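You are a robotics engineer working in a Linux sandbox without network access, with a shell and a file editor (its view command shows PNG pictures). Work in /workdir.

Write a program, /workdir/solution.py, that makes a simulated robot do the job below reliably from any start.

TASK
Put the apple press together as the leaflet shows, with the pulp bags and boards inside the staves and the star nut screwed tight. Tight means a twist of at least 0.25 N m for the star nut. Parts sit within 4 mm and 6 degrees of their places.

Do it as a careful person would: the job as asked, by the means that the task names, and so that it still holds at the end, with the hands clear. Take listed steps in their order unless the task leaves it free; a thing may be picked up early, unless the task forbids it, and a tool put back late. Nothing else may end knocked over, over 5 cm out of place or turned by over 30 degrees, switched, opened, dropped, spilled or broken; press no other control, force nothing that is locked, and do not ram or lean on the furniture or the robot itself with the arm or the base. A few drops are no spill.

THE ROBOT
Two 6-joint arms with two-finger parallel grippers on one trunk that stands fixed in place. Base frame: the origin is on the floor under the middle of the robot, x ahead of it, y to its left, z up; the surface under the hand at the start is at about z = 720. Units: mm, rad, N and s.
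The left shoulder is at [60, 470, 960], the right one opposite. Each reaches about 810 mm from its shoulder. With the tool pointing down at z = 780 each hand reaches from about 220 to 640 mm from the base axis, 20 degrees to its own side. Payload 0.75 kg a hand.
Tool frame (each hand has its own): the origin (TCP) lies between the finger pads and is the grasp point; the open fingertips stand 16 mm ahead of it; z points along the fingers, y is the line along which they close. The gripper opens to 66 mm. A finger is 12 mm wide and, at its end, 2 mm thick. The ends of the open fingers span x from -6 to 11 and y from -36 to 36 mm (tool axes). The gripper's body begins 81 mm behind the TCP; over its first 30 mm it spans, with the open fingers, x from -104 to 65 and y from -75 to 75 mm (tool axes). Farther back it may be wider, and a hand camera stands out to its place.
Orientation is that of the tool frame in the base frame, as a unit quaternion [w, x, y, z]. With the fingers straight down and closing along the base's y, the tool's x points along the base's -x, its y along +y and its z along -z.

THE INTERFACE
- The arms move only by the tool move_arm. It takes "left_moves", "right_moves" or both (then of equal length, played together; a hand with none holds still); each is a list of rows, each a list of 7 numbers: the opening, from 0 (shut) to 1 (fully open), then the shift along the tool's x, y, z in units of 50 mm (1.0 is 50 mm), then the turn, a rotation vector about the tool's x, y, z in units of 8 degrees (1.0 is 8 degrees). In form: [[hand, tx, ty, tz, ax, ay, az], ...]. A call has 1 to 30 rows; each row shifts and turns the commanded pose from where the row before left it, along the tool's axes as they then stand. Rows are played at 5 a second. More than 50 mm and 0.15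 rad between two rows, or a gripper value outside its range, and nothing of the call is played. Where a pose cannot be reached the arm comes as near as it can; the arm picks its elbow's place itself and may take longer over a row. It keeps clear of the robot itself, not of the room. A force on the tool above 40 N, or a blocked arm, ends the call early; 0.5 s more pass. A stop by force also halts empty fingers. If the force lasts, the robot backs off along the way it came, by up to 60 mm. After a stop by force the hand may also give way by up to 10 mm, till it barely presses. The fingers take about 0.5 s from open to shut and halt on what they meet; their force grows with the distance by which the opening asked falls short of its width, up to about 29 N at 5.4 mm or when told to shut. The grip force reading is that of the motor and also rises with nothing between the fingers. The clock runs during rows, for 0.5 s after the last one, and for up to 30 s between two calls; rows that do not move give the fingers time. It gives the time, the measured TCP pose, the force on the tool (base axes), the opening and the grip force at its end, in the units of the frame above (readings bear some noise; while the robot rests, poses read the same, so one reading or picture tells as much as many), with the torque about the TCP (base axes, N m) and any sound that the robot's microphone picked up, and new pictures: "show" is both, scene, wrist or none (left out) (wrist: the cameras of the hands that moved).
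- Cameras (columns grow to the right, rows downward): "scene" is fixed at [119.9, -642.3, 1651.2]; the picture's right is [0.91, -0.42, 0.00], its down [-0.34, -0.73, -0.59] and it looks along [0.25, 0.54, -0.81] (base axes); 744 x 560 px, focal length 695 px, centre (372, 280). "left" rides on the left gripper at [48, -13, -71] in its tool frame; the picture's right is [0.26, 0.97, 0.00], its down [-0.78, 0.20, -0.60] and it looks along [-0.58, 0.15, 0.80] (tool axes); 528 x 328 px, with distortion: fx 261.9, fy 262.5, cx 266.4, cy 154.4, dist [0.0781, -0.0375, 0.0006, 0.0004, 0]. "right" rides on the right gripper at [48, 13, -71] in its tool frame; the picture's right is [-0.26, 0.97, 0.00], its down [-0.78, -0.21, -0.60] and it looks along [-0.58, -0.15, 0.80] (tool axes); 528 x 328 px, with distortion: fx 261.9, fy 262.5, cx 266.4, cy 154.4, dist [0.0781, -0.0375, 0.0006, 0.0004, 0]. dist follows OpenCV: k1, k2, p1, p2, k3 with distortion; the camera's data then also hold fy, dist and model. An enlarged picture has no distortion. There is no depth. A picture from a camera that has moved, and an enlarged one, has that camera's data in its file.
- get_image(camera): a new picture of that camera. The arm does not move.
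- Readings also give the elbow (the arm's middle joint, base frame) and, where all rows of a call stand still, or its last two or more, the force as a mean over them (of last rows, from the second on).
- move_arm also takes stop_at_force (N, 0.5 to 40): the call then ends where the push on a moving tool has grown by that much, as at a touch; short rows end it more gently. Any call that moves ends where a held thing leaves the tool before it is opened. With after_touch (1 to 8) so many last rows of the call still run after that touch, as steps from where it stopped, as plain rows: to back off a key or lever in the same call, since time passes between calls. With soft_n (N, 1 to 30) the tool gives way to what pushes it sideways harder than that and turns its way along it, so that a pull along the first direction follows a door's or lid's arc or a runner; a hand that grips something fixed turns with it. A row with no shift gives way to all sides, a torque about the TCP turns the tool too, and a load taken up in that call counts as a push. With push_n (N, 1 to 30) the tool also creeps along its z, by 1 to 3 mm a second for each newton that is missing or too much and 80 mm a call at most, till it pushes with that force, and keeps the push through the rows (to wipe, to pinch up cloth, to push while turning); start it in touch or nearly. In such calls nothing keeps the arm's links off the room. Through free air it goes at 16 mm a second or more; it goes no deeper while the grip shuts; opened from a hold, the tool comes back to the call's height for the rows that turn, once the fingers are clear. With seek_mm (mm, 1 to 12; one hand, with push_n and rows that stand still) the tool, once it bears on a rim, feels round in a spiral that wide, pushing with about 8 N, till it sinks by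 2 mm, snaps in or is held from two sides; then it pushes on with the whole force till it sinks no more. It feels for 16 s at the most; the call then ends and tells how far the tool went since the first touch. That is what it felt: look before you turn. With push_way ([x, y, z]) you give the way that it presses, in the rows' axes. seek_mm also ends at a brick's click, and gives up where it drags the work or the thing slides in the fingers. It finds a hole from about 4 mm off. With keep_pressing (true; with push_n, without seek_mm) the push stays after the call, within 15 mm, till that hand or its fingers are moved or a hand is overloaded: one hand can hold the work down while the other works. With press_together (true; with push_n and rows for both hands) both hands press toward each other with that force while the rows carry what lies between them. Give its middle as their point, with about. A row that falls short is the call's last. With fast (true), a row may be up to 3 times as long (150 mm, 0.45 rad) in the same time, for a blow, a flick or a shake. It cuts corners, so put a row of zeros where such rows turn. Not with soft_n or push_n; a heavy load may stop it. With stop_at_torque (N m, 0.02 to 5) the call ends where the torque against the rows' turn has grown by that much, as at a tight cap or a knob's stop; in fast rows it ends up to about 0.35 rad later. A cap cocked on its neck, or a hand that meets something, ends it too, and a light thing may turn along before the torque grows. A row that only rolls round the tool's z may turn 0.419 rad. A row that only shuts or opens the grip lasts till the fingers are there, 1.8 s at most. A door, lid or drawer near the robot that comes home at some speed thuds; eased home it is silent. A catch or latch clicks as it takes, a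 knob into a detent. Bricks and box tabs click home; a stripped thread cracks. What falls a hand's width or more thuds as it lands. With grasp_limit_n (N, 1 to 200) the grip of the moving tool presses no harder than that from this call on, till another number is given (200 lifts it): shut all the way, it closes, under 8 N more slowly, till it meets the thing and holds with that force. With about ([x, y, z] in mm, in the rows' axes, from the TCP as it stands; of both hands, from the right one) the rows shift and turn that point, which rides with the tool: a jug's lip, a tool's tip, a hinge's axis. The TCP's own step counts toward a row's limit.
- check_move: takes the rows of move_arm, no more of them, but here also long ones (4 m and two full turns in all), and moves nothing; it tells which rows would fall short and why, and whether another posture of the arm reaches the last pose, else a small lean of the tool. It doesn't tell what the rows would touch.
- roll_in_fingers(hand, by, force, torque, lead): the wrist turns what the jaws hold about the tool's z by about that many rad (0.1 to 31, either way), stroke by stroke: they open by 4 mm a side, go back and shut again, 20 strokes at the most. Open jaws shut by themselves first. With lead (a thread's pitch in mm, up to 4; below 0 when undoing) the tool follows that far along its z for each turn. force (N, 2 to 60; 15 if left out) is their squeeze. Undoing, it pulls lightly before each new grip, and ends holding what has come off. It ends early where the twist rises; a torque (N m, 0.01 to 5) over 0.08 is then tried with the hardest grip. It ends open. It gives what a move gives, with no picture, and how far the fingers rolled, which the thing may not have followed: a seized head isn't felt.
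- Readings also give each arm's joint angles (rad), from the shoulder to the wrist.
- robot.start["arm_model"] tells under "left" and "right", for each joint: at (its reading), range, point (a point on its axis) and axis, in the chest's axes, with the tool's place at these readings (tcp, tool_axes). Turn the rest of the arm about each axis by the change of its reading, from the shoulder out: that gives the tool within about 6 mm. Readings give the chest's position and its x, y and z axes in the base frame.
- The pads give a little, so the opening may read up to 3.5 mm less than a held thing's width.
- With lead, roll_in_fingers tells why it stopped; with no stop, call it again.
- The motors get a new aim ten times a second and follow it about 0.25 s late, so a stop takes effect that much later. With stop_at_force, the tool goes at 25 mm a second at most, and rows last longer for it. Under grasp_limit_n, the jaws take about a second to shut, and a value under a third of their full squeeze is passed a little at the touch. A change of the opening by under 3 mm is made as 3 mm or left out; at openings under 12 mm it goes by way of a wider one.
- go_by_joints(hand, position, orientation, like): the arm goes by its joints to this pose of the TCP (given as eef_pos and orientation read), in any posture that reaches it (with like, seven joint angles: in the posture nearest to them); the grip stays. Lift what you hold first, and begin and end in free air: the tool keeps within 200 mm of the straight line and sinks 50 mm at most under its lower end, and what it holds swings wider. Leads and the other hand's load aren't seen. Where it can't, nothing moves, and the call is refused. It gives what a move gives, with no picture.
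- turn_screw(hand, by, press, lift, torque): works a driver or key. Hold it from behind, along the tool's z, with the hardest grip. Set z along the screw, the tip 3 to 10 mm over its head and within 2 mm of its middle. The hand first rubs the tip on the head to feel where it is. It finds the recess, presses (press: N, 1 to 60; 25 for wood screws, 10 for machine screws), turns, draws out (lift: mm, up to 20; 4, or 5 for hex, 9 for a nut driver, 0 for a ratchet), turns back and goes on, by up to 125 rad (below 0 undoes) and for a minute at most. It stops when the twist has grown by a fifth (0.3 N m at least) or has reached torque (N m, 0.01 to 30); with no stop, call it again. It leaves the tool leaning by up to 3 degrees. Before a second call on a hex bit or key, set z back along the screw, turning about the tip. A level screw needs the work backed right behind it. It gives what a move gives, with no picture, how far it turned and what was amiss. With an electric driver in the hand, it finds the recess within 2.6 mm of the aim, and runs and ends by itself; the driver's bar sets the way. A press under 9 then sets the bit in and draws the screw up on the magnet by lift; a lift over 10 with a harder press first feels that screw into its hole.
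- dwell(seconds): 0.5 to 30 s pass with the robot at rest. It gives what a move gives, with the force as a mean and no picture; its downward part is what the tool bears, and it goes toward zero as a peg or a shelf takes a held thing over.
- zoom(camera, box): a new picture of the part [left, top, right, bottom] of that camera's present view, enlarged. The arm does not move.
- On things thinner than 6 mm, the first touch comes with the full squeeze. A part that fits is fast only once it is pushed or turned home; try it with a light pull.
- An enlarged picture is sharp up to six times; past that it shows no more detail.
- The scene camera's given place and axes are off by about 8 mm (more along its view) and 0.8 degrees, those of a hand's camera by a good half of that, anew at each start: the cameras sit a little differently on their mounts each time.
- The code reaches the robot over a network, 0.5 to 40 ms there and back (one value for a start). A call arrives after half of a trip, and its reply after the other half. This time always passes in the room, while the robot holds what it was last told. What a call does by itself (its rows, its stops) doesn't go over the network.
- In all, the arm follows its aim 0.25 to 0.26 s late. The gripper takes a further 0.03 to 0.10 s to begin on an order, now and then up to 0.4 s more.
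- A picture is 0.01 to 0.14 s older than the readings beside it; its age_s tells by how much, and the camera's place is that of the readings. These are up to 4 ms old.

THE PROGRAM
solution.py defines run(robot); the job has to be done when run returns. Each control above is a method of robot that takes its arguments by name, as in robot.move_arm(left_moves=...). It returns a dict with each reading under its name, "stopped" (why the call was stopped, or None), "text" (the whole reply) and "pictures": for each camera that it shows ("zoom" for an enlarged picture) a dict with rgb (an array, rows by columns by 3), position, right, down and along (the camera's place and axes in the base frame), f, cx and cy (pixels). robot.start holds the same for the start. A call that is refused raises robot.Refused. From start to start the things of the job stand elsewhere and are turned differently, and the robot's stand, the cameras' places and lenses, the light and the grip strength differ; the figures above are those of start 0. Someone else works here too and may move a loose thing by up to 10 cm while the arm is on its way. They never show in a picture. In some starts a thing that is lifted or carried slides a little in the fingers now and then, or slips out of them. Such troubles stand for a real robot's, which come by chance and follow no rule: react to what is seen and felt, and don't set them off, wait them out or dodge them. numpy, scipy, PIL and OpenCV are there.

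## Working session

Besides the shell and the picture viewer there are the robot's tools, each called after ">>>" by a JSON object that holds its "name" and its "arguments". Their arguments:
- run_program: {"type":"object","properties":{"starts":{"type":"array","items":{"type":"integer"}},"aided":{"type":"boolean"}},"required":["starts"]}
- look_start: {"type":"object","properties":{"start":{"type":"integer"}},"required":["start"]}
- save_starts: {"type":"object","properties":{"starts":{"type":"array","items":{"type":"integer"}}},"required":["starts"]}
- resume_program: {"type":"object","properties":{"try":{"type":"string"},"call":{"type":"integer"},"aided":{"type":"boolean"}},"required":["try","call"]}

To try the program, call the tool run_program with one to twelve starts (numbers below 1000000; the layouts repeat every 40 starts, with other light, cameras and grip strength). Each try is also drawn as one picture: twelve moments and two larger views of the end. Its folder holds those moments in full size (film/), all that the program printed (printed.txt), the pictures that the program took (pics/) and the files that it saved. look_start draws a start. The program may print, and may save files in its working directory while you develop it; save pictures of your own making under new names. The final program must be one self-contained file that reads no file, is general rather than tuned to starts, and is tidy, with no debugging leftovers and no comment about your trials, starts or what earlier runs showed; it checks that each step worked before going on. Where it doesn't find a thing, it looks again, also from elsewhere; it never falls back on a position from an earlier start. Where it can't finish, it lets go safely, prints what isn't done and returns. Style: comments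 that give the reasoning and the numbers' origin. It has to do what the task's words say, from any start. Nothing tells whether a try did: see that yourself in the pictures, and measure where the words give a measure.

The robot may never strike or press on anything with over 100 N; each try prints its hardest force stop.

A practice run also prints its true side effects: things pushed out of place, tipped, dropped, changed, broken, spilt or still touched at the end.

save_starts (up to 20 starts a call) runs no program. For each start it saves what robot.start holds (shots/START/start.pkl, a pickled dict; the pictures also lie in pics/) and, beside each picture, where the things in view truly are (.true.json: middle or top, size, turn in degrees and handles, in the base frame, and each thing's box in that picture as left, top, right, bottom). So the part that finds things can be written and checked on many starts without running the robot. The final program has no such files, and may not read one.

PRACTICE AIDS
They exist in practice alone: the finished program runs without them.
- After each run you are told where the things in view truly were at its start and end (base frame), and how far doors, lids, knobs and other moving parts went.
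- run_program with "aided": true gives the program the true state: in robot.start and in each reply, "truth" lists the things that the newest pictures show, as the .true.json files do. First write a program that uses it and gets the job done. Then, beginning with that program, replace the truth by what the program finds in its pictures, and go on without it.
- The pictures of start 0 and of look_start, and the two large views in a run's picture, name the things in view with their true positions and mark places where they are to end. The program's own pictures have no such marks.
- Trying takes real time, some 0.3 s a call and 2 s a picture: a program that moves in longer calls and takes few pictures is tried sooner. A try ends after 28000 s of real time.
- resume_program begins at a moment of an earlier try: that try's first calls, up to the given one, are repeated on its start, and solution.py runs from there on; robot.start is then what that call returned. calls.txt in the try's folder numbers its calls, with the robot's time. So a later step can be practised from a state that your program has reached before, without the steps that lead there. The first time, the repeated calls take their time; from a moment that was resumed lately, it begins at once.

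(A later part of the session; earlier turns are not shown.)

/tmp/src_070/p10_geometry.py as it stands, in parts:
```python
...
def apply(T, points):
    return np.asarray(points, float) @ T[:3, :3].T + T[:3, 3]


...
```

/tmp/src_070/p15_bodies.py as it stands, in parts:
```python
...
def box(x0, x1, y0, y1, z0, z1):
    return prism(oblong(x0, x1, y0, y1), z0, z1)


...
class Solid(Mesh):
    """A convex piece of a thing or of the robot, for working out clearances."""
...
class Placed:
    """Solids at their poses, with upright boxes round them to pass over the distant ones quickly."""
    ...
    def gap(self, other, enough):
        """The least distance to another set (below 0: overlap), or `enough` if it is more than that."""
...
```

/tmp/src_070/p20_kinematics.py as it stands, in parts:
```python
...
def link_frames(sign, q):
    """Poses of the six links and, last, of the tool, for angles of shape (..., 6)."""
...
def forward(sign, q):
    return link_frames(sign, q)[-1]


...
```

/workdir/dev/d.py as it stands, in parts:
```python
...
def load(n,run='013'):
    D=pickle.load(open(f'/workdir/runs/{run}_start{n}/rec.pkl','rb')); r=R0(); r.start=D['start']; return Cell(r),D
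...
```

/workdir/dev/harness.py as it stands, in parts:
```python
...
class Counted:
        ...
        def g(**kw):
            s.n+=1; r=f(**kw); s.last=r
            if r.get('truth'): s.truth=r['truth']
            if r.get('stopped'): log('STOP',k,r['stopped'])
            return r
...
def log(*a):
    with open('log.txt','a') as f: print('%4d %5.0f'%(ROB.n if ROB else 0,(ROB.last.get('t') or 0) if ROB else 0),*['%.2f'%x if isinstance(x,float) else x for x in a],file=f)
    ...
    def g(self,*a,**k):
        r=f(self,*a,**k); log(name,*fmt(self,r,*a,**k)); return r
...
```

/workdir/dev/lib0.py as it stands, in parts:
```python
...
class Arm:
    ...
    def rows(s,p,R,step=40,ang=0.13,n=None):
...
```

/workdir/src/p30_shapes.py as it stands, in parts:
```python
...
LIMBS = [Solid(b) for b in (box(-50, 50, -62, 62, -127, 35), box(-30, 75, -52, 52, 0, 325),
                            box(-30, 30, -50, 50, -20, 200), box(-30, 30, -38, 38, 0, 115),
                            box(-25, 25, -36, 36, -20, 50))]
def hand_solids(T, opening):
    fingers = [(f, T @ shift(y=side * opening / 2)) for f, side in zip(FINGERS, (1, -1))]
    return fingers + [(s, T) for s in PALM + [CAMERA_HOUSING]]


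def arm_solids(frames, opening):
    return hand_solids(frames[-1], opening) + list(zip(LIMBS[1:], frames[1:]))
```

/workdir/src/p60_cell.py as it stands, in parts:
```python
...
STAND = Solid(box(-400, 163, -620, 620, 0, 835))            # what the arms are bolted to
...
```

```bash
cd /workdir; cat > /tmp/a.py <<'E'
exec(open('/workdir/dev/d.py').read())
D=pickle.load(open('/workdir/runs/074_start0/self.pkl','rb')); stand=Placed([(STAND,np.eye(4))]); rows=[]
for q,t in D:
    fr=link_frames(1,q); s=arm_solids(fr,56); tur=Placed([(LIMBS[0],fr[0])]); up=Placed([(LIMBS[1],fr[1])])
    gs=[Placed([x]).gap(stand,200) for x in s[:6]]; gt=[Placed([x]).gap(tur,200) for x in s[:6]]; gu=[Placed([x]).gap(up,200) for x in s[:6]]
    rows.append((min(gt),min(gs),min(gu),np.argmin(gt),np.argmin(gs),np.argmin(gu),'body' in t,'reach' in t[:25],q,t[28:110]))
for r in sorted(rows,key=lambda r:r[0]):
    if r[0]<90 or not r[7]: print('%5.1f %5.1f %5.1f'%r[:3],*r[3:6],'OK ' if r[7] else 'BAD',r[8],'' if r[7] else r[9])
E
python /tmp/a.py | head -120
```

```text
 -9.2  39.8  16.0 4 1 3 BAD [-0.06 -0.51  2.82  0.32  0.65  2.14]  row 11 (row 11: the arm would meet the robot's body; short by 3.0 mm and 0.0 rad;
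 -7.0  39.3  15.4 4 1 3 BAD [-0.11 -0.51  2.82  0.35  0.67  2.07]  row 11 (row 11: the arm would meet the robot's body; short by 3.0 mm and 0.0 rad;
 -4.0  17.1  13.9 4 1 3 BAD [ 0.   -0.26  2.86  0.51  0.37  1.97]  row 10, 11 (row 10: the arm would meet the robot's body; short by 8.0 mm and 0.0 
  0.9   9.6  13.1 4 1 3 BAD [ 1.04 -0.27  2.84 -0.77  0.68 -1.59]  row 10, 11 (row 10: the arm would meet the robot's body; short by 10.0 mm and 0.0
  1.0  31.2  25.2 4 1 4 BAD [-0.28 -0.06  2.74  0.28  0.53  2.48]  row 10, 11 (row 10: the arm would meet the robot's body; short by 5.0 mm and 0.0 
  4.1  42.6  11.6 4 4 3 BAD [ 0.98 -0.51  2.87 -1.22  0.68 -1.46]  row 11 (row 11: the arm would meet the robot's body; short by 15.0 mm and 0.017 r
  5.8  41.2 -12.1 4 1 4 OK  [ 0.52 -0.39  2.58 -0.08  1.12  2.85] 
  6.6  22.7  33.7 4 4 4 BAD [ 0.66  0.02  2.72 -0.76  0.73 -1.81]  row 10, 11 (row 10: the arm would meet the robot's body; short by 10.0 mm and 0.0
 10.4  43.5  21.7 2 1 3 OK  [-0.29 -0.73  2.77 -0.28  0.92  1.05] 
 10.7  48.8  35.7 4 0 3 OK  [-0.08 -0.3   2.78 -0.01  0.38 -2.57] 
 11.7  56.0  -6.3 4 0 4 OK  [ 0.35 -0.41  2.61 -0.1   1.02 -2.44] 
 12.2  31.0  10.8 2 1 2 BAD [-0.8  -0.28  2.73  0.58  1.04  0.94]  row 11 (row 11: the arm would meet the robot's body; short by 16.0 mm and 0.0 rad
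 15.2  53.9  12.0 4 1 4 OK  [ 0.04 -0.62  2.72 -0.26  0.9   2.48] 
 15.7  23.7   9.7 4 0 4 BAD [-0.01 -0.43  2.72 -0.07  0.89 -2.17]  row 11 (row 11: the arm would meet the robot's body; short by 8.0 mm and 0.0 rad;
 18.7  83.6   2.8 4 1 4 OK  [-0.6  -0.49  2.65  0.24  0.83  2.26] 
 19.1  55.9  -3.1 4 1 4 OK  [ 0.51 -0.26  2.64 -0.2   0.72 -2.83] 
 20.4  27.3  27.3 2 0 2 BAD [ 0.22 -0.38  2.77 -0.57  0.86 -1.18]  row 11 (row 11: the arm would meet the robot's body; short by 10.0 mm and 0.0 rad
 21.2  61.0  24.8 2 4 2 OK  [ 1.03 -0.43  2.76 -0.72  0.92 -1.38] 
 21.3   6.2  28.6 5 1 3 BAD [-0.02 -0.13  2.85 -0.86  0.65  1.05]  row 11 (row 11: the arm would meet the robot's body; short by 29.0 mm and 0.017 r
 21.5   5.1   9.5 2 1 3 BAD [-0.17 -0.36  2.87 -0.86  0.63  2.84]  row 11 (row 11: the arm would meet the robot's body; short by 27.0 mm and 0.017 r
 22.6   5.1  25.3 4 2 4 BAD [ 0.93  0.24  2.69 -1.35  0.74 -1.97]  row 11 (row 11: the arm would meet the robot's body; short by 22.0 mm and 0.0 rad
 22.8  15.0  37.6 4 0 4 BAD [-0.43 -0.    2.7  -0.88  0.54 -2.05]  row 11 (row 11: the arm would meet the robot's body; short by 23.0 mm and 0.017 r
 23.2  45.7  10.0 2 1 2 OK  [ 0.46 -0.57  2.66  0.    1.05  1.1 ] 
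 23.4  32.1  32.0 2 1 3 BAD [ 0.57 -0.22  2.77 -0.81  0.89  2.59]  row 11 (row 11: the arm would meet the robot's body; short by 7.0 mm and 0.0 rad;
 23.7  64.6  -1.2 4 0 4 OK  [-0.22 -0.02  2.57  0.71  1.11  2.38] 
 25.7  53.5  44.0 4 4 4 OK  [ 0.1  -0.29  2.75  0.59  0.48  1.97] 
 26.0   6.9  38.0 2 1 3 BAD [-0.73 -0.4   2.77  0.19  0.73  1.57]  row 11 (row 11: the arm would meet the robot's body; short by 20.0 mm and 0.0 rad
 27.3  20.3  26.4 4 2 4 BAD [-0.85 -0.08  2.7   0.92  0.5   2.47]  row 7, 8, 9, 10, 11 (row 7: the arm would meet the robot's body; short by 24.0 mm
 27.3   8.4  54.8 2 0 3 BAD [ 0.31  0.18  2.72 -0.94  0.83 -0.31]  row 11 (row 11: the arm would meet the robot's body; short by 22.0 mm and 0.017 r
 27.8  15.8  40.2 4 4 4 BAD [-0.74  0.07  2.68  1.    0.6   1.91]  row 11 (row 11: the arm would meet the robot's body; short by 26.0 mm and 0.017 r
 28.5  25.0   8.4 4 0 4 OK  [-0.62 -0.06  2.6   0.26  0.74  2.85] 
 28.5  33.7  13.1 5 1 5 BAD [-0.49 -0.42  2.64  0.26  1.18 -0.19]  row 11 (row 11: the arm would meet the robot's body; short by 6.0 mm and 0.0 rad;
 28.7  16.9  28.1 4 0 4 BAD [-0.65 -0.01  2.68 -0.13  0.45  2.8 ]  row 11 (row 11: the arm would meet the robot's body; short by 4.0 mm and 0.0 rad;
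 30.1  51.1  27.6 2 5 2 OK  [ 0.61 -0.27  2.77 -0.8   0.97  1.5 ] 
 30.3   8.8  34.9 2 1 3 BAD [-0.26 -0.35  2.77 -0.1   0.69  1.11]  row 11 (row 11: the arm would meet the robot's body; short by 20.0 mm and 0.0 rad
 30.4  48.3   7.3 4 1 4 OK  [ 0.27 -0.19  2.54  0.47  0.99  2.62] 
 31.8  44.9   7.9 4 0 4 OK  [-0.34 -0.17  2.52 -0.03  0.99 -2.82] 
 32.2  47.2   9.6 4 0 4 OK  [-0.45 -0.21  2.58 -0.02  0.8  -2.82] 
 32.9  34.6  16.8 2 4 2 OK  [ 0.71 -0.15  2.65 -0.67  1.11 -1.06] 
 33.7  24.7   9.7 4 0 4 OK  [-0.41 -0.07  2.55  0.14  0.95 -2.71] 
 34.1  63.7  12.9 4 0 4 OK  [ 0.54 -0.31  2.54 -0.02  0.97 -2.53] 
 36.2  41.5  38.5 2 0 3 OK  [ 0.33 -0.49  2.75 -0.2   0.74 -0.85] 
 36.3  13.0  25.8 2 1 3 BAD [ 0.78 -0.29  2.85 -0.72  0.4   1.91]  row 11 (row 11: the arm would meet the robot's body; short by 10.0 mm and 0.0 rad
 36.3   8.5  41.5 2 0 2 BAD [ 0.18 -0.01  2.69 -0.54  0.77 -0.92]  row 11 (row 11: the arm would meet the robot's body; short by 11.0 mm and 0.0 rad
 36.5  23.2  20.9 2 0 2 OK  [ 1.41 -0.    2.62 -0.71  1.17  2.14] 
 36.6  19.4  27.3 2 1 2 BAD [-0.32 -0.27  2.68  0.09  0.89  2.04]  row 11 (row 11: the arm would meet the robot's body; short by 5.0 mm and 0.0 rad;
 36.8  27.2  17.8 2 4 2 OK  [-0.71 -0.09  2.63  0.75  1.18  0.73] 
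 37.3  38.0  32.9 2 0 3 OK  [-0.63 -0.5   2.78  0.17  0.64 -1.04] 
 37.6  46.2  39.1 4 1 4 OK  [ 0.9  -0.27  2.72 -0.97  0.39 -2.7 ] 
 38.0  42.5  25.7 4 1 4 OK  [-0.67 -0.48  2.76 -0.4   0.47  2.58] 
 38.1  45.1  22.0 2 0 2 OK  [-0.   -0.42  2.66  0.41  0.95 -2.16] 
 39.2  43.0  22.3 2 1 2 OK  [ 0.21 -0.42  2.65 -0.23  0.97  2.19] 
 39.4  13.1  38.6 5 1 3 OK  [-0.83 -0.41  2.79  0.31  0.63 -0.63] 
 39.6  27.5  16.2 4 1 4 OK  [ 0.6  -0.15  2.58  0.06  0.74  2.73] 
 39.7  29.4  19.5 4 0 4 OK  [ 0.41 -0.07  2.67  0.14  0.54 -2.53] 
 39.7  16.5  23.8 2 0 2 BAD [ 0.24 -0.24  2.61  0.01  1.04 -2.03]  row 11 (row 11: the arm would meet the robot's body; short by 4.0 mm and 0.0 rad;
 41.3   9.3  43.9 5 1 3 BAD [ 0.11  0.01  2.78 -0.27  0.41  0.77]  row 11 (row 11: the arm would meet the robot's body; short by 9.0 mm and 0.0 rad;
 42.3  31.7  41.9 4 4 4 OK  [ 0.76 -0.01  2.69 -1.36  0.53 -2.07] 
 43.1  11.8  50.5 5 5 3 BAD [ 0.03  0.01  2.78  0.5   0.44 -0.76]  row 11 (row 11: the arm would meet the robot's body; short by 16.0 mm and 0.017 r
 43.4  56.1  48.2 2 1 2 OK  [ 0.67 -0.55  2.74 -0.34  0.68  1.87] 
 44.1  30.0  33.1 4 2 4 OK  [ 0.97  0.12  2.53 -0.75  1.   -1.98] 
 44.4  17.8  43.2 5 0 3 OK  [-0.54 -0.28  2.75 -0.02  0.65 -0.57] 
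 44.7  31.7  30.5 2 1 3 BAD [-0.07 -0.33  2.83 -0.01  0.35  1.21]  row 11 (row 11: the arm would meet the robot's body; short by 7.0 mm and 0.0 rad;
 44.7  75.9  34.3 4 2 4 OK  [-0.11 -0.01  2.69  1.44  0.71  2.41] 
 44.9  25.2  27.0 2 0 2 OK  [ 0.52 -0.44  2.66 -0.    0.92 -0.89] 
 46.2  57.7  28.9 4 1 4 OK  [ 0.48 -0.17  2.46 -0.28  1.17  2.74] 
 46.2  35.1  32.4 2 0 3 OK  [-0.21 -0.38  2.8  -1.09  0.84  0.05] 
 46.8  39.6  30.8 1 0 2 OK  [-0.02 -0.05  2.48  0.33  1.35  1.6 ] 
 46.9  20.9  29.8 2 0 2 OK  [ 0.31 -0.33  2.66  0.44  0.89 -2.25] 
 47.0  58.4  41.1 4 1 4 OK  [-0.28 -0.26  2.59 -0.41  0.83  2.69] 
 48.3  65.2  24.8 4 1 4 OK  [-0.1  -0.07  2.45 -0.6   1.19 -2.83] 
 48.4  55.7  40.5 2 5 3 OK  [ 0.66 -0.33  2.77 -0.68  0.7   1.3 ] 
 48.8  95.4  28.3 4 0 4 OK  [ 0.42 -0.31  2.47 -0.14  1.05 -2.41] 
 49.0  17.5  46.9 2 1 2 OK  [ 0.45 -0.08  2.67 -0.27  0.72  1.36] 
 49.2  13.1  49.5 4 4 4 BAD [-0.55  0.11  2.62  0.67  0.54  1.89]  row 11 (row 11: the arm would meet the robot's body; short by 5.0 mm and 0.0 rad;
 49.7  59.7  47.3 4 4 4 OK  [ 0.61 -0.34  2.7   1.04  0.35  2.23] 
 50.0  35.8  49.0 5 0 3 OK  [ 0.13 -0.31  2.75  0.28  0.63 -0.65] 
 50.1   7.2  65.9 5 5 5 BAD [ 0.42  0.31  2.64 -0.74  0.71  1.12]  row 11 (row 11: the arm would meet the robot's body; short by 5.0 mm and 0.0 rad;
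 50.2  30.0  44.2 5 1 3 OK  [-0.27 -0.38  2.74 -0.05  0.66  0.7 ] 
 51.6  45.3  34.4 2 1 2 OK  [-0.83 -0.46  2.59  0.11  0.97  1.95] 
 51.7  45.5  44.0 4 4 4 OK  [ 0.21  0.08  2.53 -0.55  1.05 -1.83] 
 51.7  34.6  44.6 4 4 4 OK  [ 0.12  0.12  2.61 -0.82  0.46 -2.71] 
 52.3  24.0  38.4 2 1 2 OK  [ 0.27 -0.09  2.63 -0.21  0.8   2.12] 
 52.3  39.0  54.5 2 1 3 OK  [ 0.16 -0.23  2.74 -0.49  0.56  1.71] 
 52.8  25.6  34.5 0 1 4 OK  [ 0.78  0.13  2.46 -0.36  1.33 -1.96] 
 53.7  23.0  39.3 2 2 3 OK  [ 0.61  0.    2.8  -1.32  0.8   0.48] 
 53.7  15.4  39.4 4 4 4 OK  [-0.05  0.13  2.63  1.22  0.53  2.05] 
 54.0  17.2  57.1 4 4 3 OK  [ 0.15 -0.01  2.83  2.43  0.39  1.55] 
 55.1  13.3  30.5 3 0 3 OK  [-0.51 -0.28  2.83 -0.98  0.37  0.03] 
 55.3 120.2  36.5 4 1 4 OK  [-0.1  -0.34  2.52  0.22  0.82  2.36] 
 55.3   5.8  79.4 4 4 4 OK  [-0.01  0.29  2.6  -1.35  0.53 -1.48] 
 55.4  24.6  38.0 2 5 3 OK  [-0.08 -0.01  2.84 -1.66  0.65  2.47] 
 55.5  22.2  43.2 4 2 4 OK  [-0.76  0.21  2.52  0.65  0.69  2.63] 
 55.8  55.6  35.2 1 1 1 OK  [-1.03 -0.06  2.45  0.44  1.41  0.7 ] 
 55.8  31.1  53.1 2 0 2 OK  [ 0.04 -0.15  2.68 -0.34  0.68 -0.85] 
 56.1  54.0  34.8 5 1 5 OK  [ 0.04 -0.26  2.49  0.1   1.31  0.09] 
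 56.7  67.9  43.0 2 1 3 OK  [-0.41 -0.48  2.78  0.44  0.48  0.79] 
 57.6  13.1  53.8 5 5 3 OK  [0.14 0.04 2.76 0.4  0.34 0.16] 
 57.8  40.4  40.6 4 4 4 OK  [-0.3   0.1   2.52  0.72  0.81  2.09] 
 58.1  15.9  63.6 5 0 5 OK  [-0.34  0.14  2.65 -0.22  0.59 -0.27] 
 59.3  47.3  45.9 2 0 2 OK  [-0.7  -0.03  2.59  0.6   0.97 -1.89] 
 59.4  11.6  63.8 0 0 0 BAD [ 0.08  0.27  2.36  0.    1.34 -2.24]  row 11 (row 11: the arm would meet the robot's body; short by 4.0 mm and 0.0 rad;
 59.9  78.6  34.3 4 4 4 OK  [-0.02 -0.17  2.57  0.52  0.64  2.2 ] 
 60.0  46.7  42.4 4 0 4 OK  [-0.33 -0.32  2.72 -0.07  0.51 -2.01] 
 60.2  34.7  45.0 3 0 3 OK  [ 0.65 -0.43  2.77  0.18  0.41 -1.03] 
 61.2  16.9  50.1 2 1 5 OK  [-0.03 -0.03  2.64  0.24  0.77  0.53] 
 61.4  40.4  41.0 2 0 2 OK  [ 0.63 -0.38  2.6   0.01  0.86 -1.71] 
 61.9  33.7  41.2 4 1 4 OK  [ 0.57  0.09  2.52 -0.13  0.6   2.86] 
 63.6  46.3  42.3 2 0 2 OK  [-0.24 -0.22  2.51  0.19  1.09 -1.94] 
 64.0  11.0  78.0 2 2 2 OK  [-0.07  0.15  2.66 -0.17  0.42 -1.09] 
 64.2  32.2  59.5 5 1 3 OK  [-0.41 -0.19  2.72  0.46  0.58  0.11] 
 64.3  54.2  52.1 4 1 4 OK  [ 0.57 -0.28  2.59 -0.02  0.71  2.22] 
 64.4  54.0  40.3 4 0 4 OK  [ 0.63 -0.18  2.48  0.12  0.94 -2.53] 
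 64.5  36.1  46.1 5 1 5 OK  [ 0.34 -0.32  2.58  0.38  1.01 -0.02] 
 64.5  61.4  44.2 2 0 2 OK  [-0.03 -0.36  2.63  0.12  0.84 -0.93] 
 64.7  61.4  49.9 5 5 3 OK  [ 0.09 -0.25  2.75 -0.87  0.66  1.42] 
 64.7  28.5  51.0 4 4 4 OK  [ 0.26  0.27  2.52 -1.03  0.73 -2.28] 
 65.5  26.2  53.5 1 1 4 OK  [0.12 0.16 2.36 0.03 1.39 2.31] 
 65.6  16.1  66.9 5 5 3 OK  [ 0.58 -0.03  2.76 -0.75  0.44  0.74] 
 65.7  20.2  62.7 2 5 2 OK  [-0.75  0.2   2.57  0.77  0.89 -2.14] 
```

```bash
cd /workdir; cat > /tmp/a.py <<'E'
exec(open('/workdir/dev/d.py').read())
D=pickle.load(open('/workdir/runs/074_start0/self.pkl','rb'))
import re
Q=np.array([q for q,t in D]); bad=np.array(['body' in t for q,t in D]); short=np.array([float((re.findall(r'short by ([\d.]+) mm',t) or [0])[0]) for q,t in D])
print(len(D),bad.sum(),[t[:140] for q,t in D if 'body' not in t and 'reach' not in t[:25]][:5])
T=forward(1,Q)
P=np.concatenate([apply(A,s.corners) for s,A in hand_solids(np.eye(4),56)]); print(P.shape)
small=np.array([[0,35,16],[0,-35,16],[0,75,-80],[0,-75,-80],[-118,0,-116],[63,0,-86]],float)
for name,PP in (('all',P),('small',small)):
  W=np.einsum('nij,kj->nki',T[:,:3,:3],PP)+T[:,None,:3,3]
  res=[]
  for R in range(60,170,5):
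    for z in range(860,1060,20):
      for x0 in (40,60,80,100):
        r=np.hypot(W[...,0]-x0,W[...,1]+470); hit=((r<R)&(W[...,2]<z)).any(1)
        res.append((3*(bad&~hit).sum()+(hit&~bad).sum(),R,z,x0,(bad&~hit).sum(),(hit&~bad).sum(),short[bad&~hit].max(initial=0)))
  print(name,sorted(res)[:6])
for e in (2.5,2.55,2.6,2.65,2.7): hit=Q[:,2]>e; print(e,(bad&~hit).sum(),(hit&~bad).sum(),short[bad&~hit].max(initial=0))
S=[Placed(hand_solids(t,56)) for t in T]; res=[]
for x1 in range(130,200,10):
  for y1 in (70,90,110,130):
    for z1 in (840,860,880,900,930):
        B=Placed([(Solid(box(0,x1,-470-y1,-470+y1,700,z1)),np.eye(4))]); hit=np.array([s.gap(B,8)<8 for s in S])
        res.append((3*(bad&~hit).sum()+(hit&~bad).sum(),x1,y1,z1,(bad&~hit).sum(),(hit&~bad).sum(),short[bad&~hit].max(initial=0)))
print(sorted(res)[:8])
E
time python /tmp/a.py | sed 's/np.int64//g; s/np.float64//g'
```

```text
260 52 []
(68, 3)
all [((78), 120, 920, 40, (23), (9), (17.0)), ((79), 80, 920, 80, (25), (4), (17.0)), ((81), 100, 920, 60, (24), (9), (17.0)), ((82), 105, 920, 60, (23), (13), (17.0)), ((82), 135, 900, 40, (20), (22), (17.0)), ((83), 80, 900, 100, (21), (20), (17.0))]
small [((85), 135, 940, 40, (23), (16), (17.0)), ((86), 115, 940, 60, (25), (11), (17.0)), ((88), 95, 940, 80, (26), (10), (17.0)), ((88), 110, 940, 60, (27), (7), (17.0)), ((90), 80, 940, 100, (26), (12), (17.0)), ((90), 100, 940, 80, (25), (15), (17.0))]
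2.5 16 130 17.0
2.55 16 104 17.0
2.6 18 75 17.0
2.65 24 52 17.0
2.7 30 34 26.0
[((81), 170, 70, 880, (15), (36), (17.0)), ((83), 150, 70, 900, (24), (11), (17.0)), ((87), 160, 90, 880, (22), (21), (17.0)), ((87), 170, 90, 880, (13), (48), (10.0)), ((88), 170, 70, 860, (24), (16), (24.0)), ((90), 160, 110, 880, (20), (30), (17.0)), ((91), 150, 90, 900, (24), (19), (17.0)), ((91), 160, 70, 880, (25), (16), (17.0))]
real	0m2.776s
user	0m2.798s
sys	0m0.084s
```

```bash
cd /workdir; cat >> /tmp/a.py <<'E'
print()
stand=Placed([(STAND,np.eye(4))])
for q,t,b,sh in zip(Q,T,bad,short):
    W=apply(t,P); r=np.hypot(W[:,0]-60,W[:,1]+470)
    if b and not ((r<105)&(W[:,2]<920)).any():
        s=hand_solids(t,56); g=[Placed([x]).gap(stand,99) for x in s]; k=np.argmin(g); C=apply(s[k][1],s[k][0].corners)
        print(sh,q,'tcp',t[:3,3].round(),'gap %.0f'%g[k],k,C[np.argmin(np.hypot(np.maximum(C[:,0]-163,0),np.maximum(C[:,2]-835,0)))].round())
gs=np.array([s.gap(stand,99) for s in S])
for lo in range(5,40,5): m=(gs>=lo)&(gs<lo+5); print(lo,m.sum(),bad[m].sum())
E
python /tmp/a.py | tail -34
```

```text
2.65 24 52 17.0
2.7 30 34 26.0
[(np.int64(81), 170, 70, 880, np.int64(15), np.int64(36), np.float64(17.0)), (np.int64(83), 150, 70, 900, np.int64(24), np.int64(11), np.float64(17.0)), (np.int64(87), 160, 90, 880, np.int64(22), np.int64(21), np.float64(17.0)), (np.int64(87), 170, 90, 880, np.int64(13), np.int64(48), np.float64(10.0)), (np.int64(88), 170, 70, 860, np.int64(24), np.int64(16), np.float64(24.0)), (np.int64(90), 160, 110, 880, np.int64(20), np.int64(30), np.float64(17.0)), (np.int64(91), 150, 90, 900, np.int64(24), np.int64(19), np.float64(17.0)), (np.int64(91), 160, 70, 880, np.int64(25), np.int64(16), np.float64(17.0))]

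3.0 [ 0.72  0.25  2.49 -0.04  0.4  -1.18] tcp [ 250. -307.  761.] gap 9 2 [ 172. -315.  833.]
8.0 [0.7  0.55 2.11 0.97 0.99 0.66] tcp [ 211. -163.  779.] gap 15 1 [ 178. -175.  775.]
6.0 [-0.49 -0.42  2.64  0.26  1.18 -0.19] tcp [ 191. -487.  889.] gap 34 1 [ 170. -504.  868.]
8.0 [ 0.77 -0.16  2.7  -0.15  0.43 -0.68] tcp [ 223. -331.  822.] gap 9 0 [ 162. -361.  853.]
6.0 [ 1.11  0.66  1.76 -0.27  1.46  0.18] tcp [ 241. -225.  792.] gap 6 2 [ 169. -159.  834.]
5.0 [0.9  0.38 2.13 0.3  0.81 2.37] tcp [ 223. -198.  781.] gap 15 1 [ 178. -219.  837.]
4.0 [ 0.08  0.27  2.36  0.    1.34 -2.24] tcp [ 197. -459.  837.] gap 12 0 [ 171. -477.  843.]
3.0 [ 0.96  0.29  2.23  0.23  0.53 -1.12] tcp [ 236. -180.  789.] gap 14 0 [ 177. -178.  835.]
7.0 [ 0.92  0.26  2.19 -0.12  1.43  0.61] tcp [ 196. -332.  856.] gap 8 0 [ 171. -320.  835.]
5.0 [ 0.42  0.31  2.64 -0.74  0.71  1.12] tcp [ 225. -493.  766.] gap 7 5 [ 170. -429.  819.]
7.0 [-0.37  0.23  2.63 -0.28  0.35 -1.84] tcp [ 241. -559.  752.] gap 7 2 [ 170. -547.  830.]
10.0 [0.47 0.01 2.59 0.12 0.74 1.21] tcp [ 212. -375.  807.] gap 8 1 [ 182. -389.  797.]
9.0 [ 0.73  0.22  2.44 -0.08  0.93 -1.83] tcp [ 199. -364.  794.] gap 7 0 [ 181. -392.  792.]
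5.0 [ 0.69  0.2   2.44 -0.05  1.    0.62] tcp [ 194. -370.  804.] gap 12 0 [ 175. -305.  835.]
8.0 [0.31 0.43 2.47 0.03 0.7  1.91] tcp [ 211. -417.  737.] gap 12 2 [ 175. -422.  837.]
10.0 [ 0.87  0.43  1.93  0.44  1.19 -0.87] tcp [ 209. -171.  824.] gap 12 0 [ 175. -177.  826.]
4.0 [ 0.8   0.25  2.55 -0.84  0.42 -2.77] tcp [ 272. -340.  763.] gap 9 2 [ 172. -316.  837.]
6.0 [-0.16  0.19  2.46 -0.68  1.19  2.75] tcp [ 203. -611.  846.] gap 11 1 [ 174. -597.  836.]
3.0 [1.03 0.26 2.1  0.06 1.   0.37] tcp [ 210. -203.  829.] gap 13 0 [ 184. -186.  814.]
4.0 [0.91 0.49 2.01 0.1  1.18 1.71] tcp [ 211. -246.  785.] gap 13 1 [ 181. -262.  787.]
7.0 [-0.73  0.29  2.48  0.47  0.86  0.15] tcp [ 236. -536.  781.] gap 5 2 [ 174. -609.  826.]
17.0 [ 0.38  0.16  2.47  0.43  0.98 -2.33] tcp [ 200. -340.  815.] gap 8 0 [ 172. -357.  808.]
5.0 [ 0.49  0.11  2.63  0.14  0.43 -1.67] tcp [ 237. -363.  777.] gap 14 0 [ 177. -365.  823.]
5 29 20
10 43 12
15 34 8
20 40 3
25 38 1
30 13 5
35 8 2
```

```bash
cd /workdir; cat > /tmp/a.py <<'E'
import re,glob,numpy as np
A=[]
for f in glob.glob('/workdir/runs/0[67][0-9]_start*/log.txt'):
    if f<'/workdir/runs/069': continue
    for l in open(f):
        if 'bring' in l:
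            v=[float(x) for x in re.findall(r'-?\d+\.?\d*',l.split('axes)')[1])]; A.append((np.linalg.norm(v[:3]),np.linalg.norm(v[3:6]),f[14:26],l.split()[0]))
a=np.array([x[:2] for x in A]); print(len(a),np.percentile(a,[50,90,99,99.7],axis=0))
print(sorted(A,key=lambda x:-x[0])[:25])
E
python /tmp/a.py | sed 's/np.float64//g' | sed -E 's/([0-9]+\.[0-9])[0-9]+/\1/g'; cat src/p30_shapes.py | sed -n 1,109p
```

```text
1118 [[ 1.5  1.2]
 [ 3.1  2.0 ]
 [ 6.1   4.1]
 [19.5 21.9]]
[((114.1), (118.7), '073_start24/', '181'), ((90.4), (90.0), '073_start24/', '177'), ((53.6), (56.8), '073_start24/', '159'), ((21.3), (28.5), '073_start24/', '155'), ((16.1), (6.0), '073_start24/', '222'), ((15.9), (5.7), '073_start24/', '276'), ((14.5), (9.7), '073_start24/', '247'), ((13.1), (9.7), '073_start24/', '226'), ((6.4), (1.2), '073_start33/', '159'), ((6.3), (1.5), '073_start37/', '403'), ((6.3), (0.7), '069_start23/', '533'), ((6.1), (2.1), '073_start30/', '293'), ((5.9), (1.2), '069_start28/', '645'), ((5.9), (2.1), '073_start3/l', '139'), ((5.7), (1.0), '069_start27/', '511'), ((5.6), (2.2), '069_start29/', '124'), ((5.5), (1.7), '073_start39/', '340'), ((5.4), (0.7), '069_start29/', '560'), ((5.4), (1.3), '073_start3/l', '453'), ((5.3), (2.4), '069_start29/', '1034'), ((5.3), (0.7), '069_start20/', '371'), ((5.2), (1.0), '073_start30/', '218'), ((5.0), (1.5), '073_start37/', '542'), ((5.0), (1.6), '073_start39/', '164'), ((4.9), (1.4), '069_start29/', '541')]


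# ------------------------------------------------------------------ shapes
# Sizes are those of the parts themselves, measured in calibrated close-up pictures.  A part's origin
# is the middle of its underside as it stands in the finished press (the pan's: on the table).

TABLE = 720.0           # table top, from the robot's description
BOARD_TOP = 729.0       # the parts are laid out on and beside two 9 mm work boards
FLOOR = 30.0            # the pan's floor, over the table
POCKET_RADIUS = 61.0    # twelve pockets, every 30 degrees from the rib
POCKET_TOP = 48.5
SPINDLE_TOP = 180.0
STAVE_LENGTH = 120.0
PITCH = 2.0             # of the spindle's thread


class Kind:
    """A sort of thing: its look (mesh, colour), the convex solids that it fills, and the ways it can lie.

    Each of `rests` is (turn about x, turn about z before that, turn after which it looks the same), in degrees.
    The mesh is true to about `vague` mm, which no number of edges in a picture can make up for.
    """

    def __init__(self, name, colour, rests, faces, solids=None, vague=0.3, **look):
        self.name, self.colour, self.vague = name, colour, vague
        self.mesh = Mesh(*faces, **look)
        self.solids = [Solid(s) for s in (faces if solids is None else solids)]
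        self.rests = [(self.resting(turn(X, rad(over)) @ turn(Z, rad(round_z))), rad(period))
                      for over, round_z, period in rests]

    def resting(self, T):
        """The pose T, shifted so that the thing stands on the origin."""
        x, y, _ = apply(T, self.mesh.middle)
        return shift(-x, -y, -apply(T, self.mesh.corners)[:, 2].min()) @ T


def half_round(r, flat, n):
    a = np.linspace(math.asin(flat / r), math.pi - math.asin(flat / r), n)
    return r * np.c_[np.cos(a), np.sin(a)]


def bored_disc(r, height):
    return lathe([(r, 0), (r, height), (8.7, height), (6.7, height - 2), (6.7, 0)], 32, closed=True)


def fence(inner, outer, z0, z1):
    return loft([ring(outer, z0), ring(outer, z1), ring(inner, z1), ring(inner, z0)], closed=True)


def pan_kind():
    """Its rib lies along x and its spout points along -y; what is drawn of it looks the same every 30 degrees."""
    pocket = fence(rectangle(10.5, 22.5), rectangle(17.5, 29.6), FLOOR, POCKET_TOP)
    faces = [lathe([(87, 24), (91.2, 45.8), (90.7, 45.8), (84.5, FLOOR)], 48),
             lathe([(6, FLOOR), (6, SPINDLE_TOP - 1), (5, SPINDLE_TOP)], 16)]
    faces += [apply(turn(Z, rad(30 * k)) @ shift(POCKET_RADIUS), pocket) for k in range(12)]
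    solids = [lathe([(94, 0), (94, POCKET_TOP)], 16), lathe([(6.2, FLOOR), (6.2, SPINDLE_TOP)], 12),
              box(-8, 8, -116, -90, 0, 37)]
    return Kind("pan", "red", [(0, 0, 30)], faces, solids, vague=0.15)


LUGS = [box(x - 3.5, x + 3.5, -12.5, 12.5, 20, 45) for x in (66, -66)]


def hoop_kind():
    """A skirt that goes round the staves, a rim that lies on them, and two lugs on its x axis."""
    band = lathe([(72.5, 0), (72.5, 20), (55, 20), (55, 17), (69, 17), (69, 0)], 48, closed=True)
    sectors = [apply(turn(Z, rad(30 * k)), prism([[73, -19.5], [73, 19.5], [54, 14.5], [54, -14.5]], 0, 20))
               for k in range(12)]
    return Kind("hoop", "red", [(0, 0, 180)], [band] + LUGS, sectors + LUGS, vague=0.4)


def nut_kind():
    a = np.arange(36) * rad(10)
    star = ((24.5 + 3.7 * np.cos(6 * a)) * np.array([np.cos(a), np.sin(a)])).T
    hub = lathe([(15, 0), (15, 14)], 16)
    return Kind("nut", "black", [(0, 0, 60), (53, 0, 360), (90, 0, 360), (180, 0, 60)],
                [prism(star, 14, 28), hub], [prism(star[::6], 14, 28), hub], vague=0.6, spacing=2.0, relief=0.15)


PAN, HOOP, NUT = pan_kind(), hoop_kind(), nut_kind()
STAVE = Kind("stave", "oak", [(90, 90, 180), (90, 0, 180)], [box(-5, 5, -11, 11, 0, STAVE_LENGTH)],
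             vague=0.2, spacing=2.5, rounding=1.5)
BAG = Kind("bag", "cream", [(0, 0, 360), (90, 0, 180), (90, 180, 180), (90, 162, 360)],
           [prism(half_round(50, 9, 21), 0, 85)], [prism(half_round(50, 9, 11), 0, 85)], vague=0.6, rounding=4.0)
BOARD = Kind("board", "oak", [(0, 0, 360), (90, 0, 180), (90, 180, 180)],
             [prism(half_round(52, 8, 21), 0, 16)], [prism(half_round(52, 8, 11), 0, 16)], rounding=1.2)
BLOCK = Kind("block", "walnut", [(0, 0, 1), (90, 0, 180)], [bored_disc(28, 28.5)], [prism(circle(28, 16), 0, 28.5)])
WASHER = Kind("washer", "grey", [(0, 0, 1), (90, 0, 180)], [bored_disc(21, 12)], [prism(circle(21, 16), 0, 12)])

# The staves wait in two rows of six sockets.
SOCKETS = [shift(x, y) for x in (-31, 31) for y in range(-110, 111, 44)]
RACK = Kind("rack", "oak", [(0, 0, 180)], [apply(T, STAVE.mesh.quads) for T in SOCKETS], spacing=5.0, rounding=1.5)
TRAY = Kind("rack's board", "beech", [],
            [apply(T, fence(rectangle(13, 26), rectangle(19, 32), 0, 10)) for T in SOCKETS],
            [box(-60, 250, -135, 135, TABLE - BOARD_TOP, 0), box(-41, -21, -127, 127, 0, 11),
             box(21, 41, -127, 127, 0, 11)], spacing=6.0)
MAT = Kind("work board", "beech", [(0, 0, 90)], [prism(rectangle(270, 270), 0, BOARD_TOP - TABLE)], spacing=6.0)
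# An A3 card that leans back by 30 degrees on a foot.  It faces the robot, to within 45 degrees.
LEAFLET = Kind("leaflet", "white", [(0, 0, 90)],
               [loft([ring(oblong(x - 2, x + 2, -211, 211), z) for x, z in ((0, 0), (147, 257))])],
               [loft([ring(oblong(-4, 195, -214, 214), 0), ring(oblong(143, 153, -214, 214), 260)])], spacing=10.0)


def finger(side):
    sections = [(-75, -21, 21, 6, 27), (-43, -27, 27, 5, 27), (16, -2, 8, 0, 1.5)]     # z, x from, to, y from, to
    return Solid(loft([ring(oblong(x0, x1, *sorted((side * y0, side * y1))), z) for z, x0, x1, y0, y1 in sections]))


FULL_OPENING = 66.0
```

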